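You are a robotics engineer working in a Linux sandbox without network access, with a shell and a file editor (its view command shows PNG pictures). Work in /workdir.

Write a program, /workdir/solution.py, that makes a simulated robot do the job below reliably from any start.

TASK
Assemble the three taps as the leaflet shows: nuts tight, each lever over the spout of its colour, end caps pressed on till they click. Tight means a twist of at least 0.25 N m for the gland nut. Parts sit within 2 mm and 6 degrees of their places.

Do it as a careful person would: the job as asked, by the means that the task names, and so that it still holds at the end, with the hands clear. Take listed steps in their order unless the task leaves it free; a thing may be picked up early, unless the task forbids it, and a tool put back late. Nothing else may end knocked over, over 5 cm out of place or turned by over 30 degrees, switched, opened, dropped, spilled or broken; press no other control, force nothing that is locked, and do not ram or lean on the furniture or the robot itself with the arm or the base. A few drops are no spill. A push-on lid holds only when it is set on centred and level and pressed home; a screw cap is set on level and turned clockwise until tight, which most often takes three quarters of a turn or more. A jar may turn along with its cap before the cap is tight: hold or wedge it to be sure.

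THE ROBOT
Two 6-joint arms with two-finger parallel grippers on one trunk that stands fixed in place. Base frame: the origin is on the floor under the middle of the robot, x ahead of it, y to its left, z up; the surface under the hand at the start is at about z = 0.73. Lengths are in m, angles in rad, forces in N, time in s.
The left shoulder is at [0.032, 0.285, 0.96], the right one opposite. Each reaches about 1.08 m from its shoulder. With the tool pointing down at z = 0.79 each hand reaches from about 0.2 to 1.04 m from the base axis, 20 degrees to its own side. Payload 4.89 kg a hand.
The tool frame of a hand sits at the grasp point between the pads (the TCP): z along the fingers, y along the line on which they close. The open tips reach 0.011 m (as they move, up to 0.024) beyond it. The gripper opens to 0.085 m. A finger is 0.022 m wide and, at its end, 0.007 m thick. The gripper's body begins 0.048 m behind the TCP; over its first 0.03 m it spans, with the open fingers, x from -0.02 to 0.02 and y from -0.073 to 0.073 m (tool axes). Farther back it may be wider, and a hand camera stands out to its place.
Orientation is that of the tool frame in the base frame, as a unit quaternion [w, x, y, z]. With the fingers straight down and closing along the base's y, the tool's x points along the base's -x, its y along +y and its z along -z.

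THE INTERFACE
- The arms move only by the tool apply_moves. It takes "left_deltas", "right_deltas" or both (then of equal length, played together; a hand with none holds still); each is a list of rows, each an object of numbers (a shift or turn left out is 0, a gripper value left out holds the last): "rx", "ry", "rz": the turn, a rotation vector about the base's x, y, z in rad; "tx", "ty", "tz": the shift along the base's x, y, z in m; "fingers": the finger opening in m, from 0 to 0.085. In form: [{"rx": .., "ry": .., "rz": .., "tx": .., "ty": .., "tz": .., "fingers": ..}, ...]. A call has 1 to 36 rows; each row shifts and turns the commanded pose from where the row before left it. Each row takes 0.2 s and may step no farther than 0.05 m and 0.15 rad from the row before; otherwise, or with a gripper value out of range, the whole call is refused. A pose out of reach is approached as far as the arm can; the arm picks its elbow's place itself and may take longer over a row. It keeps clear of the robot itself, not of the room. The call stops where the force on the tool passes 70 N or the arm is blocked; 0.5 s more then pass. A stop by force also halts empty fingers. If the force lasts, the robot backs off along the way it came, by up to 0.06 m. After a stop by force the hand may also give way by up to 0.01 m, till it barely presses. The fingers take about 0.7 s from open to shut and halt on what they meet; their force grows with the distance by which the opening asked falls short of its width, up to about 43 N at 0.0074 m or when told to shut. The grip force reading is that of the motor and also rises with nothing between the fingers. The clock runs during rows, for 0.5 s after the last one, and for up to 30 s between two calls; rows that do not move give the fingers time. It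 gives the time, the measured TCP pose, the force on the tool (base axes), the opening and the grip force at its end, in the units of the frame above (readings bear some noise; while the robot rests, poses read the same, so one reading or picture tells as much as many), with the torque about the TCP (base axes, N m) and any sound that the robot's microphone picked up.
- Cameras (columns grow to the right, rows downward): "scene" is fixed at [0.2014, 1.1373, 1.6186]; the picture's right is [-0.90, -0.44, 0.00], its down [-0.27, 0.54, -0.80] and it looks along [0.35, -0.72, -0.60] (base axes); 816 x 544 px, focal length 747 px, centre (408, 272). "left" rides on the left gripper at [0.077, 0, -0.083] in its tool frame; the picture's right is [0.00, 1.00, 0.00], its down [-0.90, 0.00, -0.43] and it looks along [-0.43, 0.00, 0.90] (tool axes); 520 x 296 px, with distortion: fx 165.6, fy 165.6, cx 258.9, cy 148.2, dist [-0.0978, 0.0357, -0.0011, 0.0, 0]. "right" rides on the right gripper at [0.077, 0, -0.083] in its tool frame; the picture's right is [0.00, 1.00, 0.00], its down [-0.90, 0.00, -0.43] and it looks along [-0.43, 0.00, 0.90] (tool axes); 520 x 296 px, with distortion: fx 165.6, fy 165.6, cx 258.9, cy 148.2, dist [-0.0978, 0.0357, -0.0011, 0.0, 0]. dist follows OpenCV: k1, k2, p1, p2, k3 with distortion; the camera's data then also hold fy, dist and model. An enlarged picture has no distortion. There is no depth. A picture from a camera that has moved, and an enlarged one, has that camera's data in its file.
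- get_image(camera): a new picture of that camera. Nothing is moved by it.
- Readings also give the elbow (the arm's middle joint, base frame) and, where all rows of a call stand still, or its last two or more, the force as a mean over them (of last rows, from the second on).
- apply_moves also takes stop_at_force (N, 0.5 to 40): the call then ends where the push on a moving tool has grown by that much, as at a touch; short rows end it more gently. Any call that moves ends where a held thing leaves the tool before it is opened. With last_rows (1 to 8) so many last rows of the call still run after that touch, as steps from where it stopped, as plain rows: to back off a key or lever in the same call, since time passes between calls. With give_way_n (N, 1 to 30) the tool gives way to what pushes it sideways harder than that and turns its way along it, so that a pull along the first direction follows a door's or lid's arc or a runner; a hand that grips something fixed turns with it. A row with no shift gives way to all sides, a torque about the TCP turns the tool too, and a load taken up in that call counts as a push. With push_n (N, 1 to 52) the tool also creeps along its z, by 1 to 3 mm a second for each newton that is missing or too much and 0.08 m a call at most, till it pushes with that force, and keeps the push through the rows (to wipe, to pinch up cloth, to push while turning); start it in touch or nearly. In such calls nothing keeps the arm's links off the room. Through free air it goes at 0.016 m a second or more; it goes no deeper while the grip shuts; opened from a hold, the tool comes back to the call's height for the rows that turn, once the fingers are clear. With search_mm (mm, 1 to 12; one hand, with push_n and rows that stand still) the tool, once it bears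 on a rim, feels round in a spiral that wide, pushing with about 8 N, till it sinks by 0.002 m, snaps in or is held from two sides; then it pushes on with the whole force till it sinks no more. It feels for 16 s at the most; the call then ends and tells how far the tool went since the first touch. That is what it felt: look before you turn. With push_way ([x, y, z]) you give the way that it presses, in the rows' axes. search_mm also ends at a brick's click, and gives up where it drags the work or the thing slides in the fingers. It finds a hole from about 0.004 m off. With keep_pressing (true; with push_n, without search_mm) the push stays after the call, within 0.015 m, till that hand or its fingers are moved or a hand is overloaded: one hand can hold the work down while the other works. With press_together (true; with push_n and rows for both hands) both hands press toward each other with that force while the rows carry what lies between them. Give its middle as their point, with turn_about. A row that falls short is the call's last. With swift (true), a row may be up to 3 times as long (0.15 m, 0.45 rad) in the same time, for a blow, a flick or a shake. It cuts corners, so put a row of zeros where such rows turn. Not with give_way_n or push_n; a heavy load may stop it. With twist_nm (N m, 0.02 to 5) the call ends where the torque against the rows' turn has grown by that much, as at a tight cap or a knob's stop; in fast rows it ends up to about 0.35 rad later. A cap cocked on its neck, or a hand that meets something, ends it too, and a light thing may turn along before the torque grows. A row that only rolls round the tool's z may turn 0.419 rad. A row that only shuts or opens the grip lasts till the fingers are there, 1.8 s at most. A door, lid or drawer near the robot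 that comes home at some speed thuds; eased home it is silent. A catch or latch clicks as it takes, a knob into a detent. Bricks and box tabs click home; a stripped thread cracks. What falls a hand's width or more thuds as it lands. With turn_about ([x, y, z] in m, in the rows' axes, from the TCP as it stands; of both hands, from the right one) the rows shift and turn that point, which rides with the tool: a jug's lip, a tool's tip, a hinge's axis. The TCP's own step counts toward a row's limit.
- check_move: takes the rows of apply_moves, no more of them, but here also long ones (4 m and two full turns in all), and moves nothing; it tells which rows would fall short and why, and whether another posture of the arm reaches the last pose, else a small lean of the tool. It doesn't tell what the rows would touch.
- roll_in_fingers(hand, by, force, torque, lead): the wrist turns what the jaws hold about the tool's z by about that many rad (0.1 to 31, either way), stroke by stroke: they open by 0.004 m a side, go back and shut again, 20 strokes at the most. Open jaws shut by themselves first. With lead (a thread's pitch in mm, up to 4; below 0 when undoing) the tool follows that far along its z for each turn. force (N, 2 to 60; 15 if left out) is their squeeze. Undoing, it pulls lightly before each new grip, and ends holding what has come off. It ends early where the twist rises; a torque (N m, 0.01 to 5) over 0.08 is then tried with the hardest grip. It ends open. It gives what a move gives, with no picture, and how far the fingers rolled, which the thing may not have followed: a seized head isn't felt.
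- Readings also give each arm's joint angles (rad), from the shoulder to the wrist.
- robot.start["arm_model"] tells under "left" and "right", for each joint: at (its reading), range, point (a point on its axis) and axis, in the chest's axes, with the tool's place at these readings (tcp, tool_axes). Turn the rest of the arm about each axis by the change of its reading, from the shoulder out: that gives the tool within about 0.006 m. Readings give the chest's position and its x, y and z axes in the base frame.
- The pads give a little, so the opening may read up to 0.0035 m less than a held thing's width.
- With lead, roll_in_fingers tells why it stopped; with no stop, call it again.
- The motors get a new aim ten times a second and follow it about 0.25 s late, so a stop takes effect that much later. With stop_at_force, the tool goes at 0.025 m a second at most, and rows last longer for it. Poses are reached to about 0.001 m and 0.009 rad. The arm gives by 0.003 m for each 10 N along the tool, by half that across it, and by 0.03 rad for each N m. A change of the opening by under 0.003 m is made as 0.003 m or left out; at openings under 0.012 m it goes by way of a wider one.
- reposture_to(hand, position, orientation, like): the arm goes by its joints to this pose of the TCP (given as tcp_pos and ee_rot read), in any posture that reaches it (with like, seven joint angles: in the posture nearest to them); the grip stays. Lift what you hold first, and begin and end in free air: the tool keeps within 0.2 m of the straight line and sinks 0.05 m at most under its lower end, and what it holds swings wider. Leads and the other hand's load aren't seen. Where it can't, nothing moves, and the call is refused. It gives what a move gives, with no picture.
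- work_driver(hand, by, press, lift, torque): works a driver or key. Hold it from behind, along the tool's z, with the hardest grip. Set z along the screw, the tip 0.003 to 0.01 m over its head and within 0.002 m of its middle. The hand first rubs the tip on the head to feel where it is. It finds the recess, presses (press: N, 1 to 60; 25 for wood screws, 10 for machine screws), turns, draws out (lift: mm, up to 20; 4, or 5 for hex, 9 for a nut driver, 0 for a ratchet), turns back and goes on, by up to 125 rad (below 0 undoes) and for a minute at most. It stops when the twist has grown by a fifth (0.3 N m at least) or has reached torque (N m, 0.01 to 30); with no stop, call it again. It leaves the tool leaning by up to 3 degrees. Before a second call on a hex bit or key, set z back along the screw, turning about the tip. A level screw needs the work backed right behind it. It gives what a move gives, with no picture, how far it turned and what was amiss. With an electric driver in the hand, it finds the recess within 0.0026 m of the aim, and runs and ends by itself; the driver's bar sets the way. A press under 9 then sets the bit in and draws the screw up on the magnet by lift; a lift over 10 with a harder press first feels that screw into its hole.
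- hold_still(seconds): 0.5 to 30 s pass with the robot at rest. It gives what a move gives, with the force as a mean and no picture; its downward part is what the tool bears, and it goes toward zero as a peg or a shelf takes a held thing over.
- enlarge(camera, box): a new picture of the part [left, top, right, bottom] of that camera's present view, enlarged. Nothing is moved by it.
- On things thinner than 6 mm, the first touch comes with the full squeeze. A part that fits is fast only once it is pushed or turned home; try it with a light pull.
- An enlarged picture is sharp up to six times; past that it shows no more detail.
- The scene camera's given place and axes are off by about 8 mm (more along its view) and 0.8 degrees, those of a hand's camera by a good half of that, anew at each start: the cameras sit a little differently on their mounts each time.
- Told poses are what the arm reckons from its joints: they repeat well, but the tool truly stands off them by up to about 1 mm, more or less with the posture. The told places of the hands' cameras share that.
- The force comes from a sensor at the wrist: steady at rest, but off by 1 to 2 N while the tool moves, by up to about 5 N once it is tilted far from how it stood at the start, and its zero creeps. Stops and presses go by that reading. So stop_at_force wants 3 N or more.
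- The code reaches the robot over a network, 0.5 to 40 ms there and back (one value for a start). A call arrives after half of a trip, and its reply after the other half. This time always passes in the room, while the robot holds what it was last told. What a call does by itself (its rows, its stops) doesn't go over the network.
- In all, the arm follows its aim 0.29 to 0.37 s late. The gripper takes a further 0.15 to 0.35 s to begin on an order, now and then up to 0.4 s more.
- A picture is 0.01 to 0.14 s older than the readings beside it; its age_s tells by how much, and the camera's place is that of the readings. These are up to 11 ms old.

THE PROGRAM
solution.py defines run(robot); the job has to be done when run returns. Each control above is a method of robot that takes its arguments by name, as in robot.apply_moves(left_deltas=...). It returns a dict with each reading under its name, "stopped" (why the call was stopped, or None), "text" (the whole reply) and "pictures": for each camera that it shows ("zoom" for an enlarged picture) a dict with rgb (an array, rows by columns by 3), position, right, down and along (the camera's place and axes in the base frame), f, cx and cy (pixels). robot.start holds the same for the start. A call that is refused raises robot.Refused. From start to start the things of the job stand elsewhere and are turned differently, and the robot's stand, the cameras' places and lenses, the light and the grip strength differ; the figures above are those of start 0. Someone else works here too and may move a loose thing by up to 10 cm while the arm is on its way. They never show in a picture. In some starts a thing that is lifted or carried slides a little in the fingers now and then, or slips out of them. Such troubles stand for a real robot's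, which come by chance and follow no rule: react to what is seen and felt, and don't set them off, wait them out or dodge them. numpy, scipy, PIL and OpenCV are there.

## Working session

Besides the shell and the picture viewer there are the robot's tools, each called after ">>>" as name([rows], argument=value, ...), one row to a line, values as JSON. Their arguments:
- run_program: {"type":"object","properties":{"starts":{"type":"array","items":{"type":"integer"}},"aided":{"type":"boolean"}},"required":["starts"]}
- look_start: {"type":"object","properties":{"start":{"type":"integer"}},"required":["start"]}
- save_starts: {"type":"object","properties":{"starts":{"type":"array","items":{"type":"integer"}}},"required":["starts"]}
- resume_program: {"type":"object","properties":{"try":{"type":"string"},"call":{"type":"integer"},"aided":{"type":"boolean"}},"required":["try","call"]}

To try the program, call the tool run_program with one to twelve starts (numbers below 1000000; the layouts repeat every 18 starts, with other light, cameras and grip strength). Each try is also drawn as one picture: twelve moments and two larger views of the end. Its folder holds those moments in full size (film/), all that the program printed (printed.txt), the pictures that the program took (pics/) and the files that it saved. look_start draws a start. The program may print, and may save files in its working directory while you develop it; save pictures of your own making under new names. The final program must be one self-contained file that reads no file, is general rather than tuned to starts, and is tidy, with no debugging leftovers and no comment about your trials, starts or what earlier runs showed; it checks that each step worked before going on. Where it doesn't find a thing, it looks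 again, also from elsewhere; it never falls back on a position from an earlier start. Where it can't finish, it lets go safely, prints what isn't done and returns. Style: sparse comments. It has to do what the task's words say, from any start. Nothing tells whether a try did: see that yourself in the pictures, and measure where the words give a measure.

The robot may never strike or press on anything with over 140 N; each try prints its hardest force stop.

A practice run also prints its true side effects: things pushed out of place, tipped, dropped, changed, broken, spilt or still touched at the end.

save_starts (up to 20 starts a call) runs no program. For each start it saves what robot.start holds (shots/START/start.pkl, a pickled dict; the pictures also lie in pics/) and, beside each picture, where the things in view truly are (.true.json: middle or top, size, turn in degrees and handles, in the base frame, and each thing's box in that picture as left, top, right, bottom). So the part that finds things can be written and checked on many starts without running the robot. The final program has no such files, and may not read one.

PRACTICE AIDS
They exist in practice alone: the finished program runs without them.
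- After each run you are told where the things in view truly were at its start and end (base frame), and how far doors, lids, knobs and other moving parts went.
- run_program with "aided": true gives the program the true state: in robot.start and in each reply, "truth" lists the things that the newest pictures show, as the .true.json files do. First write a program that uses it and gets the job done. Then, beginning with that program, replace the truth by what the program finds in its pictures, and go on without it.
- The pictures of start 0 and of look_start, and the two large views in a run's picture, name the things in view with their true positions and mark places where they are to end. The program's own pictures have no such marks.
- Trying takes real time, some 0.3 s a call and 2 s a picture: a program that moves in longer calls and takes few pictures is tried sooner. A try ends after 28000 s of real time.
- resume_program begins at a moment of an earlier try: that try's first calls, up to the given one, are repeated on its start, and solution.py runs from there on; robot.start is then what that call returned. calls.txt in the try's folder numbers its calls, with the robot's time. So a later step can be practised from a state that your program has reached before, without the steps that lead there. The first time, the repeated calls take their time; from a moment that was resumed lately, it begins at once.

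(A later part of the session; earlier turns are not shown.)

```bash
cd /workdir && wc -l src/*.py && cat src/50_bench.py
```

```text
  105 src/10_geometry.py
  227 src/20_vision.py
  125 src/30_shapes.py
  369 src/35_parts.py
  240 src/40_arm.py
  309 src/50_bench.py
  607 src/60_job.py
 1982 total


# ---------------------------------------------------------------- what is known of the bench

def sheet(xs, ys, z):
    return np.array([(x, y, z) for x in xs for y in ys])


BAR_TOPS = np.vstack([sheet(*(np.linspace(*span, 2 + int(np.ptp(span) / 0.01)) for span in block[:2]), block[2, 1])
                      for block in BAR.blocks])
BAND = sheet((-0.003, 0, 0.003), (-0.031, -0.034, -0.037), -0.040)
LEAFLET_WIDTH, LEAFLET_GAP, LEAFLET_SLOPE = 0.44, 0.026, 63 * DEG
ON_TRIAL = 0.74


class Room:
    """The free space among the things on the bench."""

    def __init__(self, bench, but=None):
        self.mat = bench.mat
        parts = [part for part in bench.parts if part is not but and bench.needed(part.kind)
                 and (part.score > 0.75 or part in bench.loose(part.kind))]
        clouds = [bench.leaflet()] + [carry(part.T, part.kind.shape.points[::3]) for part in parts]
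        if bench.taps:
            clouds.append(carry(bench.bar, BAR_TOPS))
            clouds += [carry(tap, STACKS[stage].points[::3]) for tap, stage in zip(bench.taps, bench.stages)]
        self.cloud = np.vstack(clouds)

    def around(self, tool, boxes):
        """The least distance from the boxes to any thing."""
        points = carry(inverse(tool), self.cloud)
        points = points[np.abs(points[:, :2]).max(1) < 0.16, None]
        gaps = np.maximum(np.maximum(boxes[..., 0] - points, points - boxes[..., 1]), 0)
        return math.sqrt((gaps ** 2).sum(2).min(initial=0.06 ** 2))

    def under(self, tool, boxes):
        """The least height of the boxes over the mat or the table."""
        corners = carry(tool, [corner for box in boxes for corner in itertools.product(*box)])
        return (corners[:, 2] - self.mat.floor(corners)).min()

    def clearance(self, tool, boxes):
        return min(self.around(tool, boxes), self.under(tool, boxes))


class Bench:
    def __init__(self, mat):
        self.mat, self.parts, self.fallen = mat, [], set()
        self.doubted, self.failed_grasps = [], []
        self.leaflet_span = (-0.7, 0.7)
        self.taps, self.stages, self.colours = [], [0, 0, 0], []

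    @property
    def bar(self):
        return self.mat.bar

    def set_taps(self, places):
        axes = spin(heading(places[2] - places[0]))
        self.taps = [pose(place, axes) for place in places]
        self.mat.bar = pose(np.mean(places, 0), axes)

    def leaflet(self):
        rise = np.array([math.cos(LEAFLET_SLOPE), 0, math.sin(LEAFLET_SLOPE)])
        foot = sheet([self.mat.half[0] + LEAFLET_GAP], np.arange(*self.leaflet_span, 0.015), TABLE - MAT_TOP)
        return carry(self.mat.T, np.vstack([foot + length * rise for length in np.arange(0, 0.33, 0.015)]))

    def survey_floor(self, views):
        """Measures the mat, and where the leaflet's foot runs behind it."""
        plans = [Plan(view) for view in views]
        self.mat.fit(np.vstack([plan.green() for plan in plans]))
        bins = np.arange(-0.8, 0.8, 0.01)
        edge = np.zeros(len(bins) + 1)
        for plan in plans:
            local = self.mat.local(plan.grid)
            strip = np.abs(local[..., 0] - self.mat.half[0] - 0.055) < 0.038
            strength = cv2.blur(plan.field(TABLE)[..., 0], (1, 9))
            np.maximum.at(edge, np.digitize(local[strip][:, 1], bins), strength[strip])
        width = round(LEAFLET_WIDTH / 0.01)
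        first = bins[np.convolve(edge[1:], np.ones(width), "valid").argmax()]
        self.leaflet_span = (first - 0.01, first + LEAFLET_WIDTH + 0.02)

    def hides(self, point, eye):
        return not unhidden(point[None], eye, [(BAR, self.bar)])[0]

    def vacant(self, grid, floor, height, eye):
        """Where on the grid a loose part could lie on this floor, with its top in sight."""
        x, y = np.moveaxis(self.mat.local(grid), -1, 0)
        behind = (x > self.mat.half[0] + LEAFLET_GAP + 0.01) & (y > self.leaflet_span[0]) & (y < self.leaflet_span[1])
        free = ~behind & (np.abs(self.mat.floor(grid) - floor) < 0.007)
        for tap in self.taps:
            free &= np.linalg.norm(grid - tap[:2, 3], axis=2) > 0.025
        tops = np.c_[grid[free], np.full(free.sum(), floor + height)]
        free[free] = unhidden(tops, eye, [(BAR, self.bar)])
        return free

    def note_parts(self, views):
        """Takes in the parts that the views show; of those they no longer show, the well-seen ones stay on trial."""
        def rank(part):  # the hole in a larger part passes for an end cap
            return part.score > 0.85 and part.kind is not CAPS, part.score

        found = [cross_checked(part, views) if part.kind not in (CARTRIDGES, CAPS) and abs(part.T[2, 2]) < 0.5 else part
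                 for view in views for part in spot(view, self)]
        for part in found:
            part.score -= 0.15 * sum(other.kind is part.kind and other.overlaps(part) for other in self.doubted)
            if part.kind is CARTRIDGES and part.tilt < 45 * DEG and part.score > 0.8:
                part.score += 0.15  # seen aslant, a standing one also passes for a lying one
        for part in self.parts:
            if part.shown_by(views):
                part.score = ON_TRIAL if part.score >= ON_TRIAL and part.tilt < 45 * DEG else 0
        candidates = [part for part in found + self.parts if part.score > 0.55 and self.needed(part.kind)]
        self.parts = []
        for part in sorted(candidates, key=rank, reverse=True):
            if not any(part.overlaps(other) for other in self.parts):
                self.parts.append(part)

    def needed(self, kind):
        return sum(stage <= KINDS.index(kind) for stage in self.stages)

    def loose(self, kind, colour=None, spare=0):
        """The parts of this kind, as many as are still needed, that were seen best."""
        parts = [part for part in self.parts if part.kind is kind and colour in (None, part.colour)]
        return sorted(parts, key=lambda part: -part.score)[:spare + (1 if colour else self.needed(kind))]

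    def find_bar(self, views):
        """Looks for three taps in a row."""
        sightings = {stage: [] for stage in self.stages}
        for stage, seen in sightings.items():
            stack = STACKS[stage]
            patterns = [stencil(stack, pose(axes=axes)) for axes in headings(np.eye(3), 24 if stage > 4 else 8)]
            for view in views:
                for peak in Plan(view).peaks(patterns, RIM_TOP, 4):
                    T, score = locate(stack, [peak], [view], 4 * MM, [0.01, 0.01, 0.001, 0.001, 0.001, 0.1])
                    if score > 0.3:
                        seen.append((T[:3, 3], score))
        rows = []
        for (a, a_score), (c, c_score) in itertools.product(*(sightings[stage] for stage in self.stages[::2])):
            if abs(apart(a, c) - 2 * PITCH) < 0.02 and (not self.colours or (c - a) @ self.bar[:3, 0] > 0):
                rows += [(a_score + b_score + c_score, np.array([a, b, c]))
                         for b, b_score in sightings[self.stages[1]] if apart(b, (a + c) / 2) < 0.018]
        if rows:
            self.set_taps(max(rows, key=lambda row: row[0])[1])
        return bool(rows)

    def read_colours(self, views):
        """Finds the coloured bands, which also tell on which side of the bar the spouts are."""
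        row = np.array([tap[:3, 3] for tap in self.taps])
        bands, places = max(((self.bands(places, views), places) for places in (row, row[::-1])), key=lambda side: np.ptp(side[0]))
        if np.diff(np.sort(bands)).min() < 0.1:
            raise Missing("the spouts' colours are not to be seen")
        self.colours = [("blue", "white", "orange")[rank] for rank in bands.argsort().argsort()]
        self.set_taps(places)

    def bands(self, places, views):
        """How warm in colour the band on each spout is."""
        axes, values = spin(heading(places[2] - places[0])), []
        for place in places:
            tap = pose(place, axes)
            points, seen = carry(tap, BAND), []
            for view in views:
                if (view.shows(view.pixel(points)) & unhidden(points, view.eye, [(HOUSING, tap)])).all():
                    seen.append(np.median(warmth(colours([view], points))))
            values.append(np.median(seen or [0]))
        return np.array(values)


# ---------------------------------------------------------------- grasps and places

Grasp = namedtuple("Grasp", "tool opening pitch cost")


class Load(namedtuple("Load", "kind T")):
    @property
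    def width(self):
        return self.kind.hold(self.T)[0]


def pad_cover(kind, T, tool):
    """How long a stretch of the part's waist lies between the pads."""
    held = inverse(tool) @ T
    width, waist = kind.hold(held)
    x, _, z = carry(held, waist * [1, 1, 0] + np.arange(*kind.waist, 0.25 * MM)[:, None] * UP).T
    return 0.25 * MM * np.sum((np.abs(x) < 0.0105) & (z < tip_reach(width)))


def fouled(kind, T, tool):
    """Whether the pads would also close on a stretch of the part that is wider than its waist."""
    held = inverse(tool) @ T
    width, _ = kind.hold(held)
    x, y, z = carry(held, kind.shape.points).T
    return ((np.abs(x) < 0.013) & (z < tip_reach(width) + MM) & (np.abs(y) > width / 2 + 0.002)).any()


def grasp_pose(part, axes, pitch, offset, mat):
    """The tool as deep over the part's waist as the floor and the part's shoulder allow."""
    kind = part.kind
    width, waist = kind.hold(axes.T @ part.T[:3, :3])
    half = np.ptp(kind.waist) / 2
    cos, sin = abs(math.cos(pitch)), abs(math.sin(pitch))
    depth = (half - 1.7 * MM) * cos + 0.008 * sin
    if kind is CARTRIDGES:
        depth = min(depth, (half - 0.011 * sin) / max(cos, 0.1))
    tips = pose(carry(part.T, waist) + axes @ [offset, 0, depth], axes)
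    if pitch or part.tilt < 3 * DEG:
        ys = np.array([0, 0.007, 0.014]) + width / 2
        corners = carry(tips, sheet(np.linspace(-0.011, 0.011, 9), np.r_[ys, -ys], 0))
        lack = (mat.floor(corners) + 1.3 * MM - corners[:, 2]).max()
        tips = tips @ pose(max(lack, 0) / axes[2, 2] * UP)
    return tips @ pose(-tip_reach(width) * UP)


def grasps(arm, part, bench, square=False):
    """Ways for the arm to take the part, the best first; `square` ones come along the part's axis."""
    kind, axis = part.kind, part.T[:3, 2]
    if kind is LEVERS:
        closings = [side * way for way in part.T[:3, :2 - square].T for side in SIGNS]
    elif abs(axis[2]) > math.cos(3 * DEG):
        closings = [np.cross(axis, along(angle)) for angle in np.radians(np.arange(0, 360, 15))]
    else:
        closings = [side * turn(axis * swivel * DEG) @ np.cross(axis, UP) for side in SIGNS for swivel in (0, 18, -18)]
    pitches = [0] if square else np.radians(np.arange(-180, 180, 9))
    room, options = Room(bench, part), []
    for closing, pitch in itertools.product(closings, pitches):
        axes = frame(closing, -axis) @ turn([0, pitch, 0])
        if between(axes[:, 2], -UP) > 56 * DEG:
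            continue
        for offset in (0, -0.005, 0.005, -0.0075, 0.0075) if pitch or bench.mat.beyond(part.middle) > -0.015 else (0,):
            tool = grasp_pose(part, axes, pitch, offset, bench.mat)
            cover = pad_cover(kind, part.T, tool)
            if cover > 3.2 * MM and not fouled(kind, part.T, tool):
                corners = carry(inverse(part.T) @ tool, sheet((-0.011, 0.011), (0,), tip_reach(kind.width)))
                overhang = max(0, -corners[:, 2].min()) * (abs(pitch) < 60 * DEG)
                cost = abs(pitch) + 0.1 * arm.askew(tool) + 3 * abs(axes[2, 1]) + 20 * abs(offset) + 50 * overhang
                cost += 0.2 * sum(np.allclose(tool, failed, atol=0.08) for failed in bench.failed_grasps)
                options.append((cost + 150 * max(0, 5.5 * MM - cover), tool, pitch))
    ranked = []
    for cost, tool, pitch in options:
        width, _ = kind.hold(inverse(tool) @ part.T)
        for play in (0.013, 0.007):
            boxes = hand(width + play)
            gap = room.around(tool, boxes)
            if gap > 0.001 and room.under(tool, boxes[3:]) > 0.008:
                cost += 50 * max(0, 0.008 - gap) + 50 * (0.013 - play) + 0.5 * bench.hides(part.middle, arm.eye(tool))
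                ranked.append(Grasp(tool, width + play, pitch, cost + 0.2 * (width > kind.width)))
                break
    for grasp in sorted(ranked, key=lambda grasp: grasp.cost):
        if arm.reaches(grasp.tool, above(grasp, part)):
            yield grasp


def above(grasp, part):
    """The pose on the way in at which the fingertips are still clear of the part."""
    nearest = carry(inverse(grasp.tool) @ part.T, part.kind.shape.points)[:, 2].min()
    return grasp.tool @ pose((nearest - 0.024 - 0.022) * UP)


def entry(kind):
    """The height over the rim from which the part's foot is lowered by feel."""
    return 0.005 if kind is CARTRIDGES else 0.050


def home(kind):
    """The height over the rim under which the part's foot has arrived, but for screwing or pressing."""
    return kind.seat + {NUTS: 0.008, CAPS: 0.004}.get(kind, 0.0028)


def fittings(arm, load, tap):
    """Poses of the tool that hold the part at the entry to the tap, the handiest first."""
    count = {LEVERS: 1, CARTRIDGES: 2}.get(load.kind, 12)
    tools = [tap @ pose(entry(load.kind) * UP, axes) @ inverse(load.T) for axes in headings(np.eye(3), count)]
    return filter(arm.reaches, sorted(tools, key=arm.askew))


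def free_spots(bench, worker, kind, near, but=None):
    """Places on the mat, or else just before it, with room round them and in the worker's easy reach; the best first."""
    mat, cloud = bench.mat, Room(bench, but).cloud
    xs, ys = (np.arange(0.05 - half, half - 0.045, 0.02) for half in mat.half)
    spots = carry(mat.T, np.r_[sheet(xs, ys, 0), sheet(-mat.half[0] - [0.06, 0.09], ys, TABLE - MAT_TOP)])
    room = KDTree(cloud[:, :2]).query(spots[:, :2])[0] - kind.size
    distance = np.linalg.norm((spots - worker.base)[:, :2], axis=1)
    cost = np.linalg.norm((spots - near)[:, :2], axis=1) + 0.5 * (mat.beyond(spots) > 0)
    cost += 6 * np.maximum(0.08 - room, 0) + np.maximum(distance - 0.72, 0)
    usable = (room > 0.025) & (distance > 0.42) & (distance < 0.84)
    return spots[usable][cost[usable].argsort()]


def placings(arm, load, spot, bench, worker, upright):
    """Poses of the tool that set the part down there: upright, or on its side with its top toward the worker."""
    kind, room = load.kind, Room(bench)
    outward = worker.outward(spot)
    if upright:
        turns = [frame(along(arm.outward(spot) + angle * DEG), UP)
                 for angle in (90, -90, 60, 120, -60, -120, 30, 150, -30, -150, 0, 180)]
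    else:
        turns = [frame(side * along(outward + angle + math.pi / 2), -along(outward + angle))
                 for angle in (0, 0.5, -0.5) for side in SIGNS]
    tools = []
    for relief in (0, 0.3, 0.55) if upright and kind is not CARTRIDGES else (0,):  # a flat part falls level by itself
        some = []
        for axes in turns:
            axes = axes @ frame(load.T[1, :3], UP).T
            axes = turn(relief * turn_vector(aligning(axes @ load.T[2, :3], -UP))) @ axes
            T = pose(spot - axes @ kind.middle * [1, 1, 0] - (kind.shape.points @ axes[2]).min() * UP, axes)
            some.append(T @ inverse(load.T))
        tools += sorted(some, key=arm.askew)
    boxes = hand(load.width + 0.013)
    for tool in tools:
        tool = shifted(tool, max(0, -room.under(tool, hand(load.width)[:1])) * UP)
        fits = room.around(tool, boxes) > 0.01 and room.under(tool, boxes[3:]) > 0.008
        if fits and between(tool[:3, 2], -UP) < 60 * DEG and arm.reaches(tool, shifted(tool, 0.03 * UP)):
            yield tool
```

```bash
cd /workdir && cat src/60_job.py
```

```text
# ---------------------------------------------------------------- the job

TWISTS = (0.4, 0.4, 0.4, 0.4, 0.34, 0.34, 0.3, 0.3)  # the later ones are for pads that slip on the nut
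RING_SQUEEZE = 0.025
ATTEMPTS = 14
CALIBRATION_POSES = (  # facing, lean, ahead, aside, height
    (0, 0, 0.05, 0, 0.10), (1.3, 0, 0.02, 0, 0.09), (2.6, 0, 0.04, 0, 0.09), (0.6, 0, 0, 0.09, 0.12),
    (0, 0, 0.03, 0, 0.22), (-0.6, 0, 0, -0.09, 0.12), (-1.3, 0, 0.02, 0, 0.09), (-2.6, 0, 0.04, 0, 0.09),
    (0, -0.4, 0, 0, 0.12), (0, 0.5, -0.04, 0, 0.12))

Errand = namedtuple("Errand", "arm grasp release upright")


class Job:
    """The worker is the arm nearer to the bar; the helper passes it what lies beyond its reach."""

    def __init__(self, robot):
        readings = dict(robot.start)
        self.troubles = (Trouble, robot.Refused, ValueError)
        self.bench = Bench(rough_mat(robot.start["pictures"]["scene"]))
        self.arms = [Arm(robot, readings, side, self.bench.mat) for side in ("left", "right")]
        self.worker, self.helper = self.arms
        self.surveys = 0

    # ------------------------------------------------------------ getting about

    def park(self, arm):
        """Draws the hand back along its lane, and then aside, close to the robot."""
        if not arm.parked:
            self.travel(arm, arm.gate, alone=False)
            arm.go(arm.rest)
            arm.parked = True

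    def travel(self, arm, goal, opening=None, alone=True):
        """Takes the hand to the goal, over whatever stands between."""
        if alone:
            self.park(self.arms[arm is self.arms[0]])
        if arm.parked:
            arm.go(arm.gate)
            arm.parked = False
        room, start = Room(self.bench), arm.tool
        boxes = arm.bulk(max(arm.opening, opening or 0))
        best = None
        for rise in (None, 0, 0.02, 0.04, 0.07, 0.1, 0.14, 0.18):
            route = [goal]
            if rise is not None:
                level = max(start[2, 3], goal[2, 3]) + rise
                route = [arm.within_reach(shifted(T, (level - T[2, 3]) * UP)) for T in (start, goal)] + route
            elif apart(start[:3, 3], goal[:3, 3]) > 0.12 and min(start[2, 3], goal[2, 3]) < RIM_TOP + 0.06:
                continue
            margin = min(room.clearance(T, boxes) for T in arm.course(route, 0.015)[len(route) // 2])
            if best is None or margin > best[0] + MM:
                best = margin, route
            if margin > 0.018:
                break
        arm.follow(best[1], opening)

    def carry_low(self, arm, goal):
        """Brings the held part as near to the goal as it gets close over the bench, whence it would not fall far."""
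        room, boxes = Room(self.bench), arm.bulk(arm.opening)
        start = arm.within_reach(shifted(arm.tool, max(0, 0.04 - room.under(arm.tool, boxes)) * UP))
        end = shifted(goal, (start - goal)[2, 3] * UP)
        length = apart(start[:3, 3], end[:3, 3])
        for short in np.arange(0.06, length - 0.04, 0.025):
            route = [start, shifted(end, (start - end)[:3, 3] * short / length)]
            if arm.reaches(*route) and all(room.clearance(T, boxes) > 0.017 for T in arm.course(route, 0.015)[1]):
                arm.follow(route)
                break

    def free(self, arm, tool, gap=0.012):
        return Room(self.bench).clearance(tool, arm.bulk(arm.opening)) > gap and arm.reaches(tool)

    def look(self, arm, point, radius):
        view = arm.look(point, radius)
        if self.bench.taps:
            view.hiders.append((BAR, self.bench.bar))
        return view

    # ------------------------------------------------------------ looking round

    def overlook(self, points, arms, attempt=0):
        """Pictures from well above these points, each by the nearest of the arms; each attempt faces another way."""
        views = []
        for arm in arms[::-1]:
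            for point in points:
                if arm is not min(arms, key=lambda other: apart(other.base, point)):
                    continue
                facing = 0.4 * arm.outward(point) + (0, 0.7, -0.7)[attempt % 3]
                ideal = pose([*point[:2] + 0.04 * along(facing)[:2], TABLE + 0.25], downward(facing))
                shifts = [[0, aside, 0] - back * along(arm.outward(point))
                          for back in np.arange(0, 0.3, 0.02) for aside in (0, 0.05, -0.05, 0.1, -0.1)]
                nearby = (shifted(ideal, shift) for shift in sorted(shifts, key=np.linalg.norm))
                tool = next((T for T in nearby if self.free(arm, T, 0.05)), None)
                if tool is not None:
                    self.travel(arm, tool, None if arm.load else 0.085)
                    views.append(self.look(arm, point, 0.125))
        return views

    def tiles(self, margin):
        mat = self.bench.mat
        across, lengthwise = mat.half + [-0.02, 0.02] + margin
        columns = np.linspace(-lengthwise, lengthwise, 2 + int(2 * lengthwise / 0.25))
        rows = np.linspace(-across, across + 0.02, 2 + int(2 * across / 0.2))
        return carry(mat.T, [(x, y, 0) for k, y in enumerate(columns) for x in rows[::(-1) ** k]])

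    def calibrate(self, arm, marks):
        """Looks at the marks, (shape, pose) each, from all round; gives their places and corrects the camera's mount."""
        fit = MountFit(marks, arm.mount)
        middle = fit.places.mean(0)
        for facing, lean, ahead, aside, height in CALIBRATION_POSES:
            facing += arm.outward(middle)
            place = middle + spin(facing) @ [ahead, aside, height]
            place[2] = max(place[2], TABLE + 0.13)
            tool = arm.within_reach(pose(place, downward(facing, lean)))
            if self.free(arm, tool, 0.025):
                self.travel(arm, tool)
                fit.add([(index, arm.look(place, 0.04)) for index, place in enumerate(fit.places)
                         if arm.sees(arm.tool, place, 0.02)])
        if not fit.holds():
            raise Missing(f"the {arm.side} camera could not be checked")
        arm.mount[:], arm.calibrated = fit.mount, True
        return fit.places

    def survey(self):
        """Finds the bar, the mat, the leaflet and the parts; later surveys look wider."""
        bench, attempt = self.bench, self.surveys
        self.surveys += 1
        views = self.overlook(self.tiles(min(0.06 * attempt, 0.12)), self.arms, attempt)
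        if not self.worker.calibrated:
            if not bench.find_bar(views):
                raise Missing("the bar is not to be seen")
            self.worker, self.helper = sorted(self.arms, key=lambda arm: max(apart(arm.base, T[:3, 3]) for T in bench.taps))
            bench.set_taps(self.calibrate(self.worker, [(HOUSING, tap) for tap in bench.taps]))
        if not bench.colours:
            bench.read_colours(self.overlook([tap[:3, 3] for tap in bench.taps], [self.worker], attempt))
        if not self.helper.calibrated:
            bench.survey_floor(views)
            bench.note_parts([view for view in views if view.mount is self.helper.mount])
            marks = [part for part in bench.parts if not part.kind.keyed and part.score > 0.75 and part.tilt < 3 * DEG
                     and abs(bench.mat.beyond(part.middle)) > 0.025]
            for part in sorted(marks, key=lambda part: abs(apart(self.helper.base, part.middle) - 0.6))[:3]:
                with contextlib.suppress(Missing):
                    self.calibrate(self.helper, [(part.kind.shape, bench.mat.rests(part.kind, part.T)[0])])
                    break
        for view in views:
            view.remount(view.mount)
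        bench.survey_floor(views)
        bench.note_parts(views)

    def search(self, point, attempt):
        """Looks again for parts round this point."""
        arms = [self.worker] if apart(self.worker.base, point) < 0.9 else self.arms
        spots = [np.r_[point[:2] + [x, y], MAT_TOP] for x, y in ((-0.07, -0.05), (0.07, -0.05), (0.07, 0.05), (-0.07, 0.05))]
        self.bench.note_parts(self.overlook(spots, arms, attempt))

    def two_views(self, arm, point, radius, last, opening=None):
        """Close pictures of the point from one side, and then from the pose `last`."""
        asides = (shifted(last, spin(facing_of(last)) @ [ahead, aside, up]) for up in (0.01, 0.04, 0.08)
                  for ahead, aside in ((0.06, 0), (0.03, 0.06), (0.03, -0.06), (0, 0.07), (0, -0.07)))
        asides = (T for T in asides if arm.sees(T, point, 0.01) and not self.bench.hides(point, arm.eye(T)))
        views = []
        for tool in [*itertools.islice((T for T in asides if self.free(arm, T, 0.02)), 1), last]:
            self.travel(arm, tool, opening)
            views.append(self.look(arm, point, radius))
        return views

    def inspect(self, arm, part, grasp):
        """Measures the part, ending over it."""
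        views = self.two_views(arm, part.middle, part.kind.size + 0.018, above(grasp, part), grasp.opening)
        seen = measure(part, views, self.bench)
        self.bench.parts.remove(part)
        if seen is None:
            self.bench.doubted.append(part)
            raise Missing(f"the {part.kind.name} is not where it was", part.middle)
        self.bench.parts.append(seen)
        return seen

    def sight_tap(self, index, tool):
        """Measures the tap's place from near this pose of the tool, past what the hand holds."""
        arm, bench = self.worker, self.bench
        stack, tap = STACKS[bench.stages[index]], bench.taps[index]
        top = tap[:3, 3] + 0.015 * UP * (bench.stages[index] > 0)

        def in_sight(T):
            points, _ = stack.edges(tap, arm.eye(T))
            return arm.sees(T, top, 0.015) * np.mean(unhidden(points, arm.eye(T), arm.hiders(T)))

        poses = [arm.within_reach(shifted(tool, spin(facing_of(tool)) @ [ahead, aside, up])) for up in (0.04, 0.07)
                 for ahead, aside in ((0, 0), (0.035, 0), (0.065, 0), (0.02, 0.05), (0.02, -0.05))]
        self.travel(arm, max((T for T in poses if self.free(arm, T)), key=lambda T: min(in_sight(T), 0.85), default=poses[0]))
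        T, score = locate(stack, [tap], [self.look(arm, top, 0.04)], 0.012, [0.02, 0.02, 0.0003, 0.001, 0.001, 0.03])
        if score < 0.33:
            return False
        moved = (T - tap)[:3, 3] * [1, 1, 0]
        bench.taps[index] = shifted(tap, moved)
        return np.linalg.norm(moved) < 0.004

    def find_bar_again(self):
        bench = self.bench
        for spread in (0.08, 0.15):
            near = carry(bench.bar, [(x * spread, y * spread, 0) for x, y in ((-1, -1), (1, -1), (1, 1), (-1, 1))])
            if bench.find_bar(self.overlook(near * [1, 1, 0] + MAT_TOP * UP, [self.worker])):
                return
        raise Trouble("the bar is not where it was")

    def on_tap(self, index, views):
        """The tap's next part, if the views show it there and no longer show what it covers."""
        tap, stage = self.bench.taps[index], self.bench.stages[index]
        kind, stack = KINDS[stage], STACKS[stage]
        below, _ = locate(stack, [tap], views, 0.003, [0.002, 0.002, 0.001, 0.001, 0.001, 0.05])
        for view in views:
            view.hiders.append((stack, tap))
        play = [0.001, 0.001, 0.004, 0.03, 0.03, 0.1]
        guesses = [tap @ pose(height * UP) for height in np.arange(kind.seat, entry(kind), 0.004)]
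        low, high = (Part(kind, locate(kind.shape, some, views, 0.005, play)[0], views) for some in (guesses[:1], guesses[1:]))
        part = high if high.score > low.score + 0.05 else low
        for view in views:
            view.hiders.pop()
        there = part.score > 0.6 and apart(part.T[:3, 3], tap[:3, 3]) < 0.005
        return part if there and showing_through(stack, below, views, (kind.shape, part.T)) < 0.38 else None

    def examine_tap(self, index):
        arm, tap = self.worker, self.bench.taps[index]
        kind = KINDS[self.bench.stages[index]]
        top = carry(tap, (kind.seat + kind.height) * UP)
        tool = arm.within_reach(pose(tap[:3, 3] + 0.105 * UP, downward(arm.outward(top))))
        return self.on_tap(index, self.two_views(arm, top, kind.size + 0.025, tool, 0.07))

    # ------------------------------------------------------------ taking and setting down

    def pick(self, arm, part, grasp, rise=0.012):
        kind, hover = part.kind, above(grasp, part)
        self.travel(arm, hover, grasp.opening)
        self.bench.failed_grasps.append(grasp.tool)
        if abs(arm.opening - grasp.opening) > 0.003:
            arm.grip(grasp.opening)
        if arm.go(grasp.tool, stride=0.004, stop_at_force=5):
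            arm.go(arm.tool @ pose(-MM * UP))
        if pad_cover(kind, part.T, arm.tool) > 2 * MM:
            arm.grip(RING_SQUEEZE if kind is RINGS else 0)
            arm.load = Load(kind, centred(kind, inverse(arm.tool) @ part.T))
        self.bench.parts = [other for other in self.bench.parts if other is not part]
        if not arm.holds():
            self.let_go(arm, grasp.opening, hover)
            raise Missing(f"the {kind.name} was missed", part.middle)
        if arm.go(shifted(arm.tool, rise * UP), stride=0.005, stop_at_force=12) and arm.holds():
            self.let_go(arm, grasp.opening, hover)
            raise Missing(f"the {kind.name} is caught", part.middle)
        if arm.holds() and hover[2, 3] > arm.tool[2, 3]:
            arm.go(arm.within_reach(shifted(hover, 0.005 * UP)), stride=0.015)
        self.check_load(arm)
        self.bench.failed_grasps.clear()

    def let_go(self, arm, opening, then):
        arm.grip(opening)
        arm.load = None
        arm.go(arm.within_reach(then), stride=0.02)

    def check_load(self, arm):
        """Measures how the part sits between the fingers."""
        kind, held = arm.load
        if arm.holds():
            view = arm.look(carry(arm.tool @ held, kind.middle), kind.size + 0.014)
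            view.hiders = view.hiders[:1]
            T, score = measure_held(kind, held, arm.opening, view)
            if score > 0.45 * kind.usual:
                arm.load = Load(kind, T)
                return
        raise Trouble(f"the {kind.name} is not in the hand as it was")

    def placing(self, arm, load, spots, upright):
        """Where the arm can set the part down so that the worker can go on with it."""
        spots = [spot for spot in spots if apart(arm.base, spot) < 0.9]
        spots = spots[:10:2] + spots[10::2 + len(spots) // 10]
        return next((tool for spot in spots for tool in placings(arm, load, spot, self.bench, self.worker, upright)), None)

    def set_down(self, arm, tool):
        kind, before = arm.load
        self.travel(arm, shifted(tool, 0.03 * UP))
        self.check_load(arm)
        arm.go(shifted(tool @ before @ inverse(arm.load.T), 0.008 * UP), stride=0.01)
        arm.touch(-0.016 * UP, 4)
        T = arm.tool @ arm.load.T
        self.let_go(arm, arm.load.width + 0.013, arm.tool @ pose(-(0.03 + 0.5 * kind.height) * UP))
        part = Part(kind, self.bench.mat.rests(kind, T)[0], [arm.look(carry(T, kind.middle), kind.size + 0.02)])
< truncated lines 288-302 >
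...pots, True)
            if tool is None:
                spot = min(spots[:100], key=lambda spot: max(apart(arm.base, spot), 0.8))
                tool = pose(spot + 0.03 * UP, downward(arm.outward(spot)))
                tool = shifted(tool, np.linalg.norm(held[:3, 3]) * UP)
            with contextlib.suppress(Trouble):
                self.travel(arm, arm.within_reach(shifted(tool, 0.045 * UP)))
                arm.touch(-0.1 * UP, 4)
        place = arm.tool[:3, 3]
        self.let_go(arm, max(arm.opening, arm.load.width) + 0.013, arm.tool @ pose(-0.06 * UP))
        return place

    def plan(self, part, index):
        """How to take the part; one that cannot go straight to the tap is first set down nearer, or righted."""
        def load(grasp):
            return Load(part.kind, inverse(grasp.tool) @ part.T)

        if part.tilt < 45 * DEG:
            tap = self.bench.taps[index]
            direct = [(grasp.cost + 0.2 * self.worker.askew(tool), grasp)
                      for grasp in itertools.islice(grasps(self.worker, part, self.bench, square=True), 6)
                      for tool in itertools.islice(fittings(self.worker, load(grasp), tap), 1)]
            if direct:
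                return Errand(self.worker, min(direct, key=lambda option: option[0])[1], None, True)
        choices = [(arm, grasp) for arm in (self.worker, self.helper) if apart(arm.base, part.middle) < 1.12
                   for grasp in itertools.islice(grasps(arm, part, self.bench), 30)]
        choices.sort(key=lambda choice: choice[1].cost)
        spots = free_spots(self.bench, self.worker, part.kind, part.middle, part)
        for upright in (True, False)[:1 + (part.tilt > 45 * DEG)]:
            for arm, grasp in choices:
                lean = abs(grasp.pitch) if upright else abs(math.pi / 2 - abs(grasp.pitch))
                tool = self.placing(arm, load(grasp), spots, upright) if lean < 56 * DEG else None
                if tool is not None:
                    return Errand(arm, grasp, tool, upright)
        return None

    def fetch(self, index):
        """Gets the tap's next part into the worker's hand."""
        bench = self.bench
        kind = KINDS[bench.stages[index]]
        colour = bench.colours[index] if kind is LEVERS else None
        parts = bench.loose(kind, colour)
        if not parts:
            raise Missing(f"no {colour or 'further'} {kind.name} is to be seen")
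        parts.sort(key=lambda part: part.tilt + apart(self.worker.base, part.middle) + 5 * max(0, 0.8 - part.score))
        parts += bench.loose(kind, colour, 2)[len(parts):]
        part, errand = next(((part, errand) for part in parts if (errand := self.plan(part, index))), (parts[0], None))
        witnesses = set()
        for _ in range(10):
            if errand is None:
                break
            part = self.inspect(errand.arm, part, errand.grasp)
            witnesses.add(errand.arm)
            if colour not in (None, part.colour):
                raise Trouble("that lever has another colour")
            errand = self.plan(part, index)
            if errand is None or errand.arm not in witnesses:
                continue
            self.pick(errand.arm, part, errand.grasp)
            if errand.release is None:
                return
            spots = free_spots(bench, self.worker, kind, part.middle)
            release = self.placing(errand.arm, errand.arm.load, spots, errand.upright)
            part = self.set_down(errand.arm, errand.release if release is None else release)
            witnesses.clear()
            errand = self.plan(part, index)
        part.score -= 0.1
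        bench.doubted.append(part)
        raise Missing(f"the {kind.name} cannot be taken where it lies", part.middle)

    def take_off(self, index, part):
        """Lifts a part that has stuck on its way down off the tap."""
        arm, kind, axes = self.worker, part.kind, part.T[:3, :3]
        closings = [side * axes[:, 0] for side in SIGNS] + [along(arm.outward(part.middle) + math.pi / 2)] * (not kind.keyed)
        tools = [grasp_pose(part, frame(closing, -axes[:, 2]), 0, 0, self.bench.mat) for closing in closings]
        tool = min(tools, key=arm.askew)
        rise = self.bench.taps[index][2, 3] + entry(kind) + 0.01 - part.T[2, 3]
        self.pick(arm, part, Grasp(tool, kind.width + 0.013, 0, 0), rise)

    # ------------------------------------------------------------ moving the bar

    def slide_bar(self, shift):
        """Slides the bar over the mat by one of its empty housings."""
        arm, bench = self.worker, self.bench
        tools = [bench.taps[index] @ pose((tip_reach(0.038) - 0.032) * UP, downward(side * math.pi / 2))
                 for index in (1, 0, 2) for side in SIGNS if bench.stages[index] == 0]
        tool = next((T for T in tools if arm.reaches(T, shifted(T, shift), shifted(T, 0.06 * UP))), None)
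        if tool is None:
            return
        self.travel(arm, shifted(tool, 0.06 * UP), 0.058)
        if not arm.go(tool, stride=0.004, stop_at_force=6) and abs(arm.grip(0) - 0.038) < 0.005:
            start = arm.tool[:3, 3]
            arm.go(shifted(arm.tool, shift), stride=0.003, stop_at_force=40)
            bench.set_taps([tap[:3, 3] + (arm.tool[:3, 3] - start) * [1, 1, 0] for tap in bench.taps])
        self.let_go(arm, 0.058, shifted(arm.tool, 0.07 * UP))
        bench.set_taps(self.calibrate(arm, [(STACKS[stage], tap) for stage, tap in zip(bench.stages, bench.taps)]))

    def draw_bar_near(self):
        """Draws the bar toward the worker, if that cannot get straight over each tap."""
        arm, bench = self.worker, self.bench

        def served(shift, spare):
            places = [tap[:3, 3] + shift + 0.078 * UP for tap in bench.taps]
            return arm.reaches(*(pose(place + spare * along(arm.outward(place)), downward(arm.outward(place))) for place in places))

        def clear(shift):
            points = np.vstack([carry(part.T, kind.shape.points) for kind in KINDS for part in bench.loose(kind)])
            points = carry(inverse(shifted(bench.bar, shift)), points)[:, :2]
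            return not ((points > PLATE[:2, 0] - 0.006) & (points < PLATE[:2, 1] + 0.006)).all(1).any()

        if not served(np.zeros(3), 0.004):
            far = max((tap[:3, 3] for tap in bench.taps), key=lambda place: apart(arm.base, place))
            shifts = (-length * along(arm.outward(far) + angle) for length in np.arange(0.02, 0.16, 0.005)
                      for angle in (0, 0.3, -0.3, 0.6, -0.6))
            shift = next((shift for shift in shifts if served(shift, 0.02) and clear(shift)), None)
            if shift is not None:
                self.slide_bar(shift)

    # ------------------------------------------------------------ fitting

    def foot(self, index):
        """The height of the held part's foot over the tap's rim."""
        return (self.worker.tool @ self.worker.load.T)[2, 3] - self.bench.taps[index][2, 3]

    def fitting(self, index):
        tool = next(fittings(self.worker, self.worker.load, self.bench.taps[index]), None)
        if tool is None:
            raise Trouble("the tap is out of reach")
        return tool

    def sink(self, index):
        """Presses the held part down lightly, feeling round if it sticks; tells whether it has arrived."""
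        arm, kind = self.worker, self.worker.load.kind
        arm.touch((kind.seat - entry(kind) - 0.008) * UP)
        for options in ({}, {"search_mm": 3}):
            for _ in range(5):
                if not arm.holds():
                    return False
                before = self.foot(index)
                arm.push(8, **options)
                options = {}
                if self.foot(index) > before - 0.0015:
                    break
            if self.foot(index) < home(kind):
                return arm.holds()
        return False

    def lower(self, index):
        """Lowers the held part onto the tap until it is home."""
        arm = self.worker
        kind = arm.load.kind
        self.carry_low(arm, self.fitting(index))
        for _ in range(4):
            if not self.sight_tap(index, self.fitting(index)):
                self.find_bar_again()
                if not (self.sight_tap(index, self.fitting(index)) or self.sight_tap(index, self.fitting(index))):
                    raise Trouble("the tap is not to be seen")
            self.check_load(arm)
            if between(arm.load.T[:3, 2], -UP) > 12 * DEG or pad_cover(kind, arm.load.T, np.eye(4)) < 2 * MM:
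                raise Trouble(f"the {kind.name} has slid in the fingers")
            tool = self.fitting(index)
            self.travel(arm, arm.within_reach(shifted(tool, 0.02 * UP)))
            arm.settle(tool, arm.load.T[:3, 3])
            if self.sink(index):
                return
            if arm.holds():
                arm.go(shifted(arm.tool, (entry(kind) + 0.01 - self.foot(index)) * UP), stride=0.005, stop_at_force=15)
            self.check_load(arm)
        raise Trouble(f"the {kind.name} does not go home")

    def tighten(self, index, nut):
        arm = self.worker
        tool = pose([*self.bench.taps[index][:2, 3], nut[2, 3] + 0.0245], downward(facing_of(arm.tool)))
        if not arm.load:
            self.travel(arm, arm.within_reach(shifted(tool, 0.07 * UP)), NUTS.width + 0.016)
            arm.go(shifted(tool, 0.04 * UP))
            if arm.go(tool, stride=0.004, stop_at_force=5):
                raise Trouble("the fingers do not get round the gland nut")
        elif np.hypot(*arm.load.T[:2, 3]) > 0.0025 or between(arm.tool[:3, 2], -UP) > 2 * DEG:
            arm.grip(NUTS.width + 0.016)
            arm.settle(tool, [0, 0, 0.02])
        arm.load = None
        stops = 0
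        for twist in TWISTS:
            reply = arm.call("roll_in_fingers", hand=arm.side, by=25, force=25, torque=twist, lead=2)
            stops += "twist" in (reply["stopped"] or "")
            if stops == 2:
                break
        return stops > 0

    def press_cap(self, index):
        """Presses till the cap clicks, first as it is held and then with the fingertips."""
        def clicked():
            return any("snap" in sound or "click" in sound for sound in arm.sounds)

        arm = self.worker
        top = self.bench.taps[index][:3, 3] + (CAPS.seat + CAPS.height) * UP
        if arm.load:
            arm.push(26)
            self.let_go(arm, CAPS.width + 0.013, shifted(arm.tool, 0.03 * UP))
        for force in (26, 36):
            if not clicked():
                tool = pose(top + (tip_reach(0) + 0.012) * UP, downward(facing_of(arm.tool)))
                self.travel(arm, arm.within_reach(shifted(tool, 0.02 * UP)))
                arm.grip(0)
                arm.settle(tool, tip_reach(0) * UP)
                arm.touch(-0.018 * UP)
                arm.push(force)
                arm.go(arm.within_reach(shifted(arm.tool, 0.03 * UP)))
        return clicked()

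    def mount(self, index, part):
        """Puts the next part on the tap; `part` is given where that already sits there."""
        arm, bench = self.worker, self.bench
        tap, kind = bench.taps[index], KINDS[bench.stages[index]]
        if part is None or part.T[2, 3] - tap[2, 3] > home(kind):
            if part is None:
                self.draw_bar_near()
                self.fetch(index)
            else:
                self.take_off(index, part)
            arm.sounds.clear()
            self.lower(index)
        tap, T = bench.taps[index], arm.tool @ arm.load.T if arm.load else part.T
        fast = self.tighten(index, T) if kind is NUTS else self.press_cap(index) if kind is CAPS else True
        clear = shifted(arm.tool, (tap[2, 3] + 0.095 - arm.tool[2, 3]) * UP)
        self.let_go(arm, max(arm.opening, kind.width + 0.013), clear)

        def seated(part):
            return part is not None and abs(part.T[2, 3] - tap[2, 3] - kind.seat) < 0.003

        view = self.look(arm, carry(tap, (kind.seat + 0.7 * kind.height) * UP), kind.size + 0.015)
        if not (fast and (seated(self.on_tap(index, [view])) or seated(self.examine_tap(index)))):
            raise Trouble(f"the {kind.name} is not seated")
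        bench.stages[index] += 1

    # ------------------------------------------------------------ the whole job

    def recover(self, trouble, index, attempt):
        """Empties the hands and looks again for what went astray; gives the part if it is on the tap."""
        bench, missing = self.bench, isinstance(trouble, Missing)
        tap, places = bench.taps[index][:3, 3], list(trouble.args[1:]) if missing else []
        if missing:
            at_tap = any(apart(place, tap) < 0.02 for place in places)
        else:
            at_tap = apart(self.worker.tool[:3, 3], tap) < 0.1
        places += [self.unload(arm) for arm in self.arms if arm.load]
        thorough = attempt % 4 == 3 or missing and not places
        part = self.examine_tap(index) if at_tap or thorough else None
        if part is None:
            if at_tap or thorough:
                bench.fallen.add(KINDS[bench.stages[index]])
            if thorough:
                del bench.doubted[:-1]
                self.survey()
            elif places or at_tap:
                self.search((places or [tap])[-1], attempt)
        return part

    def step(self, index):
        """Fits the tap's next part, in several attempts if need be."""
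        trouble = None
        for attempt in range(ATTEMPTS):
            try:
                return self.mount(index, self.recover(trouble, index, attempt - 1) if trouble else None)
            except self.troubles as error:
                trouble = error
        print(f"Tap {index + 1}: {trouble.args[0]}.")
        self.empty_hands()

    def empty_hands(self):
        for arm in self.arms:
            if arm.load:
                with contextlib.suppress(*self.troubles):
                    self.unload(arm)

    def assemble(self):
        bench = self.bench
        for _ in range(4):
            with contextlib.suppress(*self.troubles):
                self.survey()
                break
        if not bench.colours:
            print("The bar with the taps was not found.")
            return
        for stage, index in itertools.product(range(len(KINDS)), range(3)):
            if bench.stages[index] == stage:
                self.step(index)

    def finish(self):
        """Leaves the hands empty and clear, and tells what is not done."""
        self.empty_hands()
        for arm in self.arms:
            with contextlib.suppress(*self.troubles):
                self.park(arm)
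        for index, stage in enumerate(self.bench.stages):
            if stage < len(KINDS):
                print(f"Not done on tap {index + 1}: {', '.join(kind.name for kind in KINDS[stage:])}.")


def run(robot):
    job = Job(robot)
    try:
        job.assemble()
    finally:
        job.finish()
```

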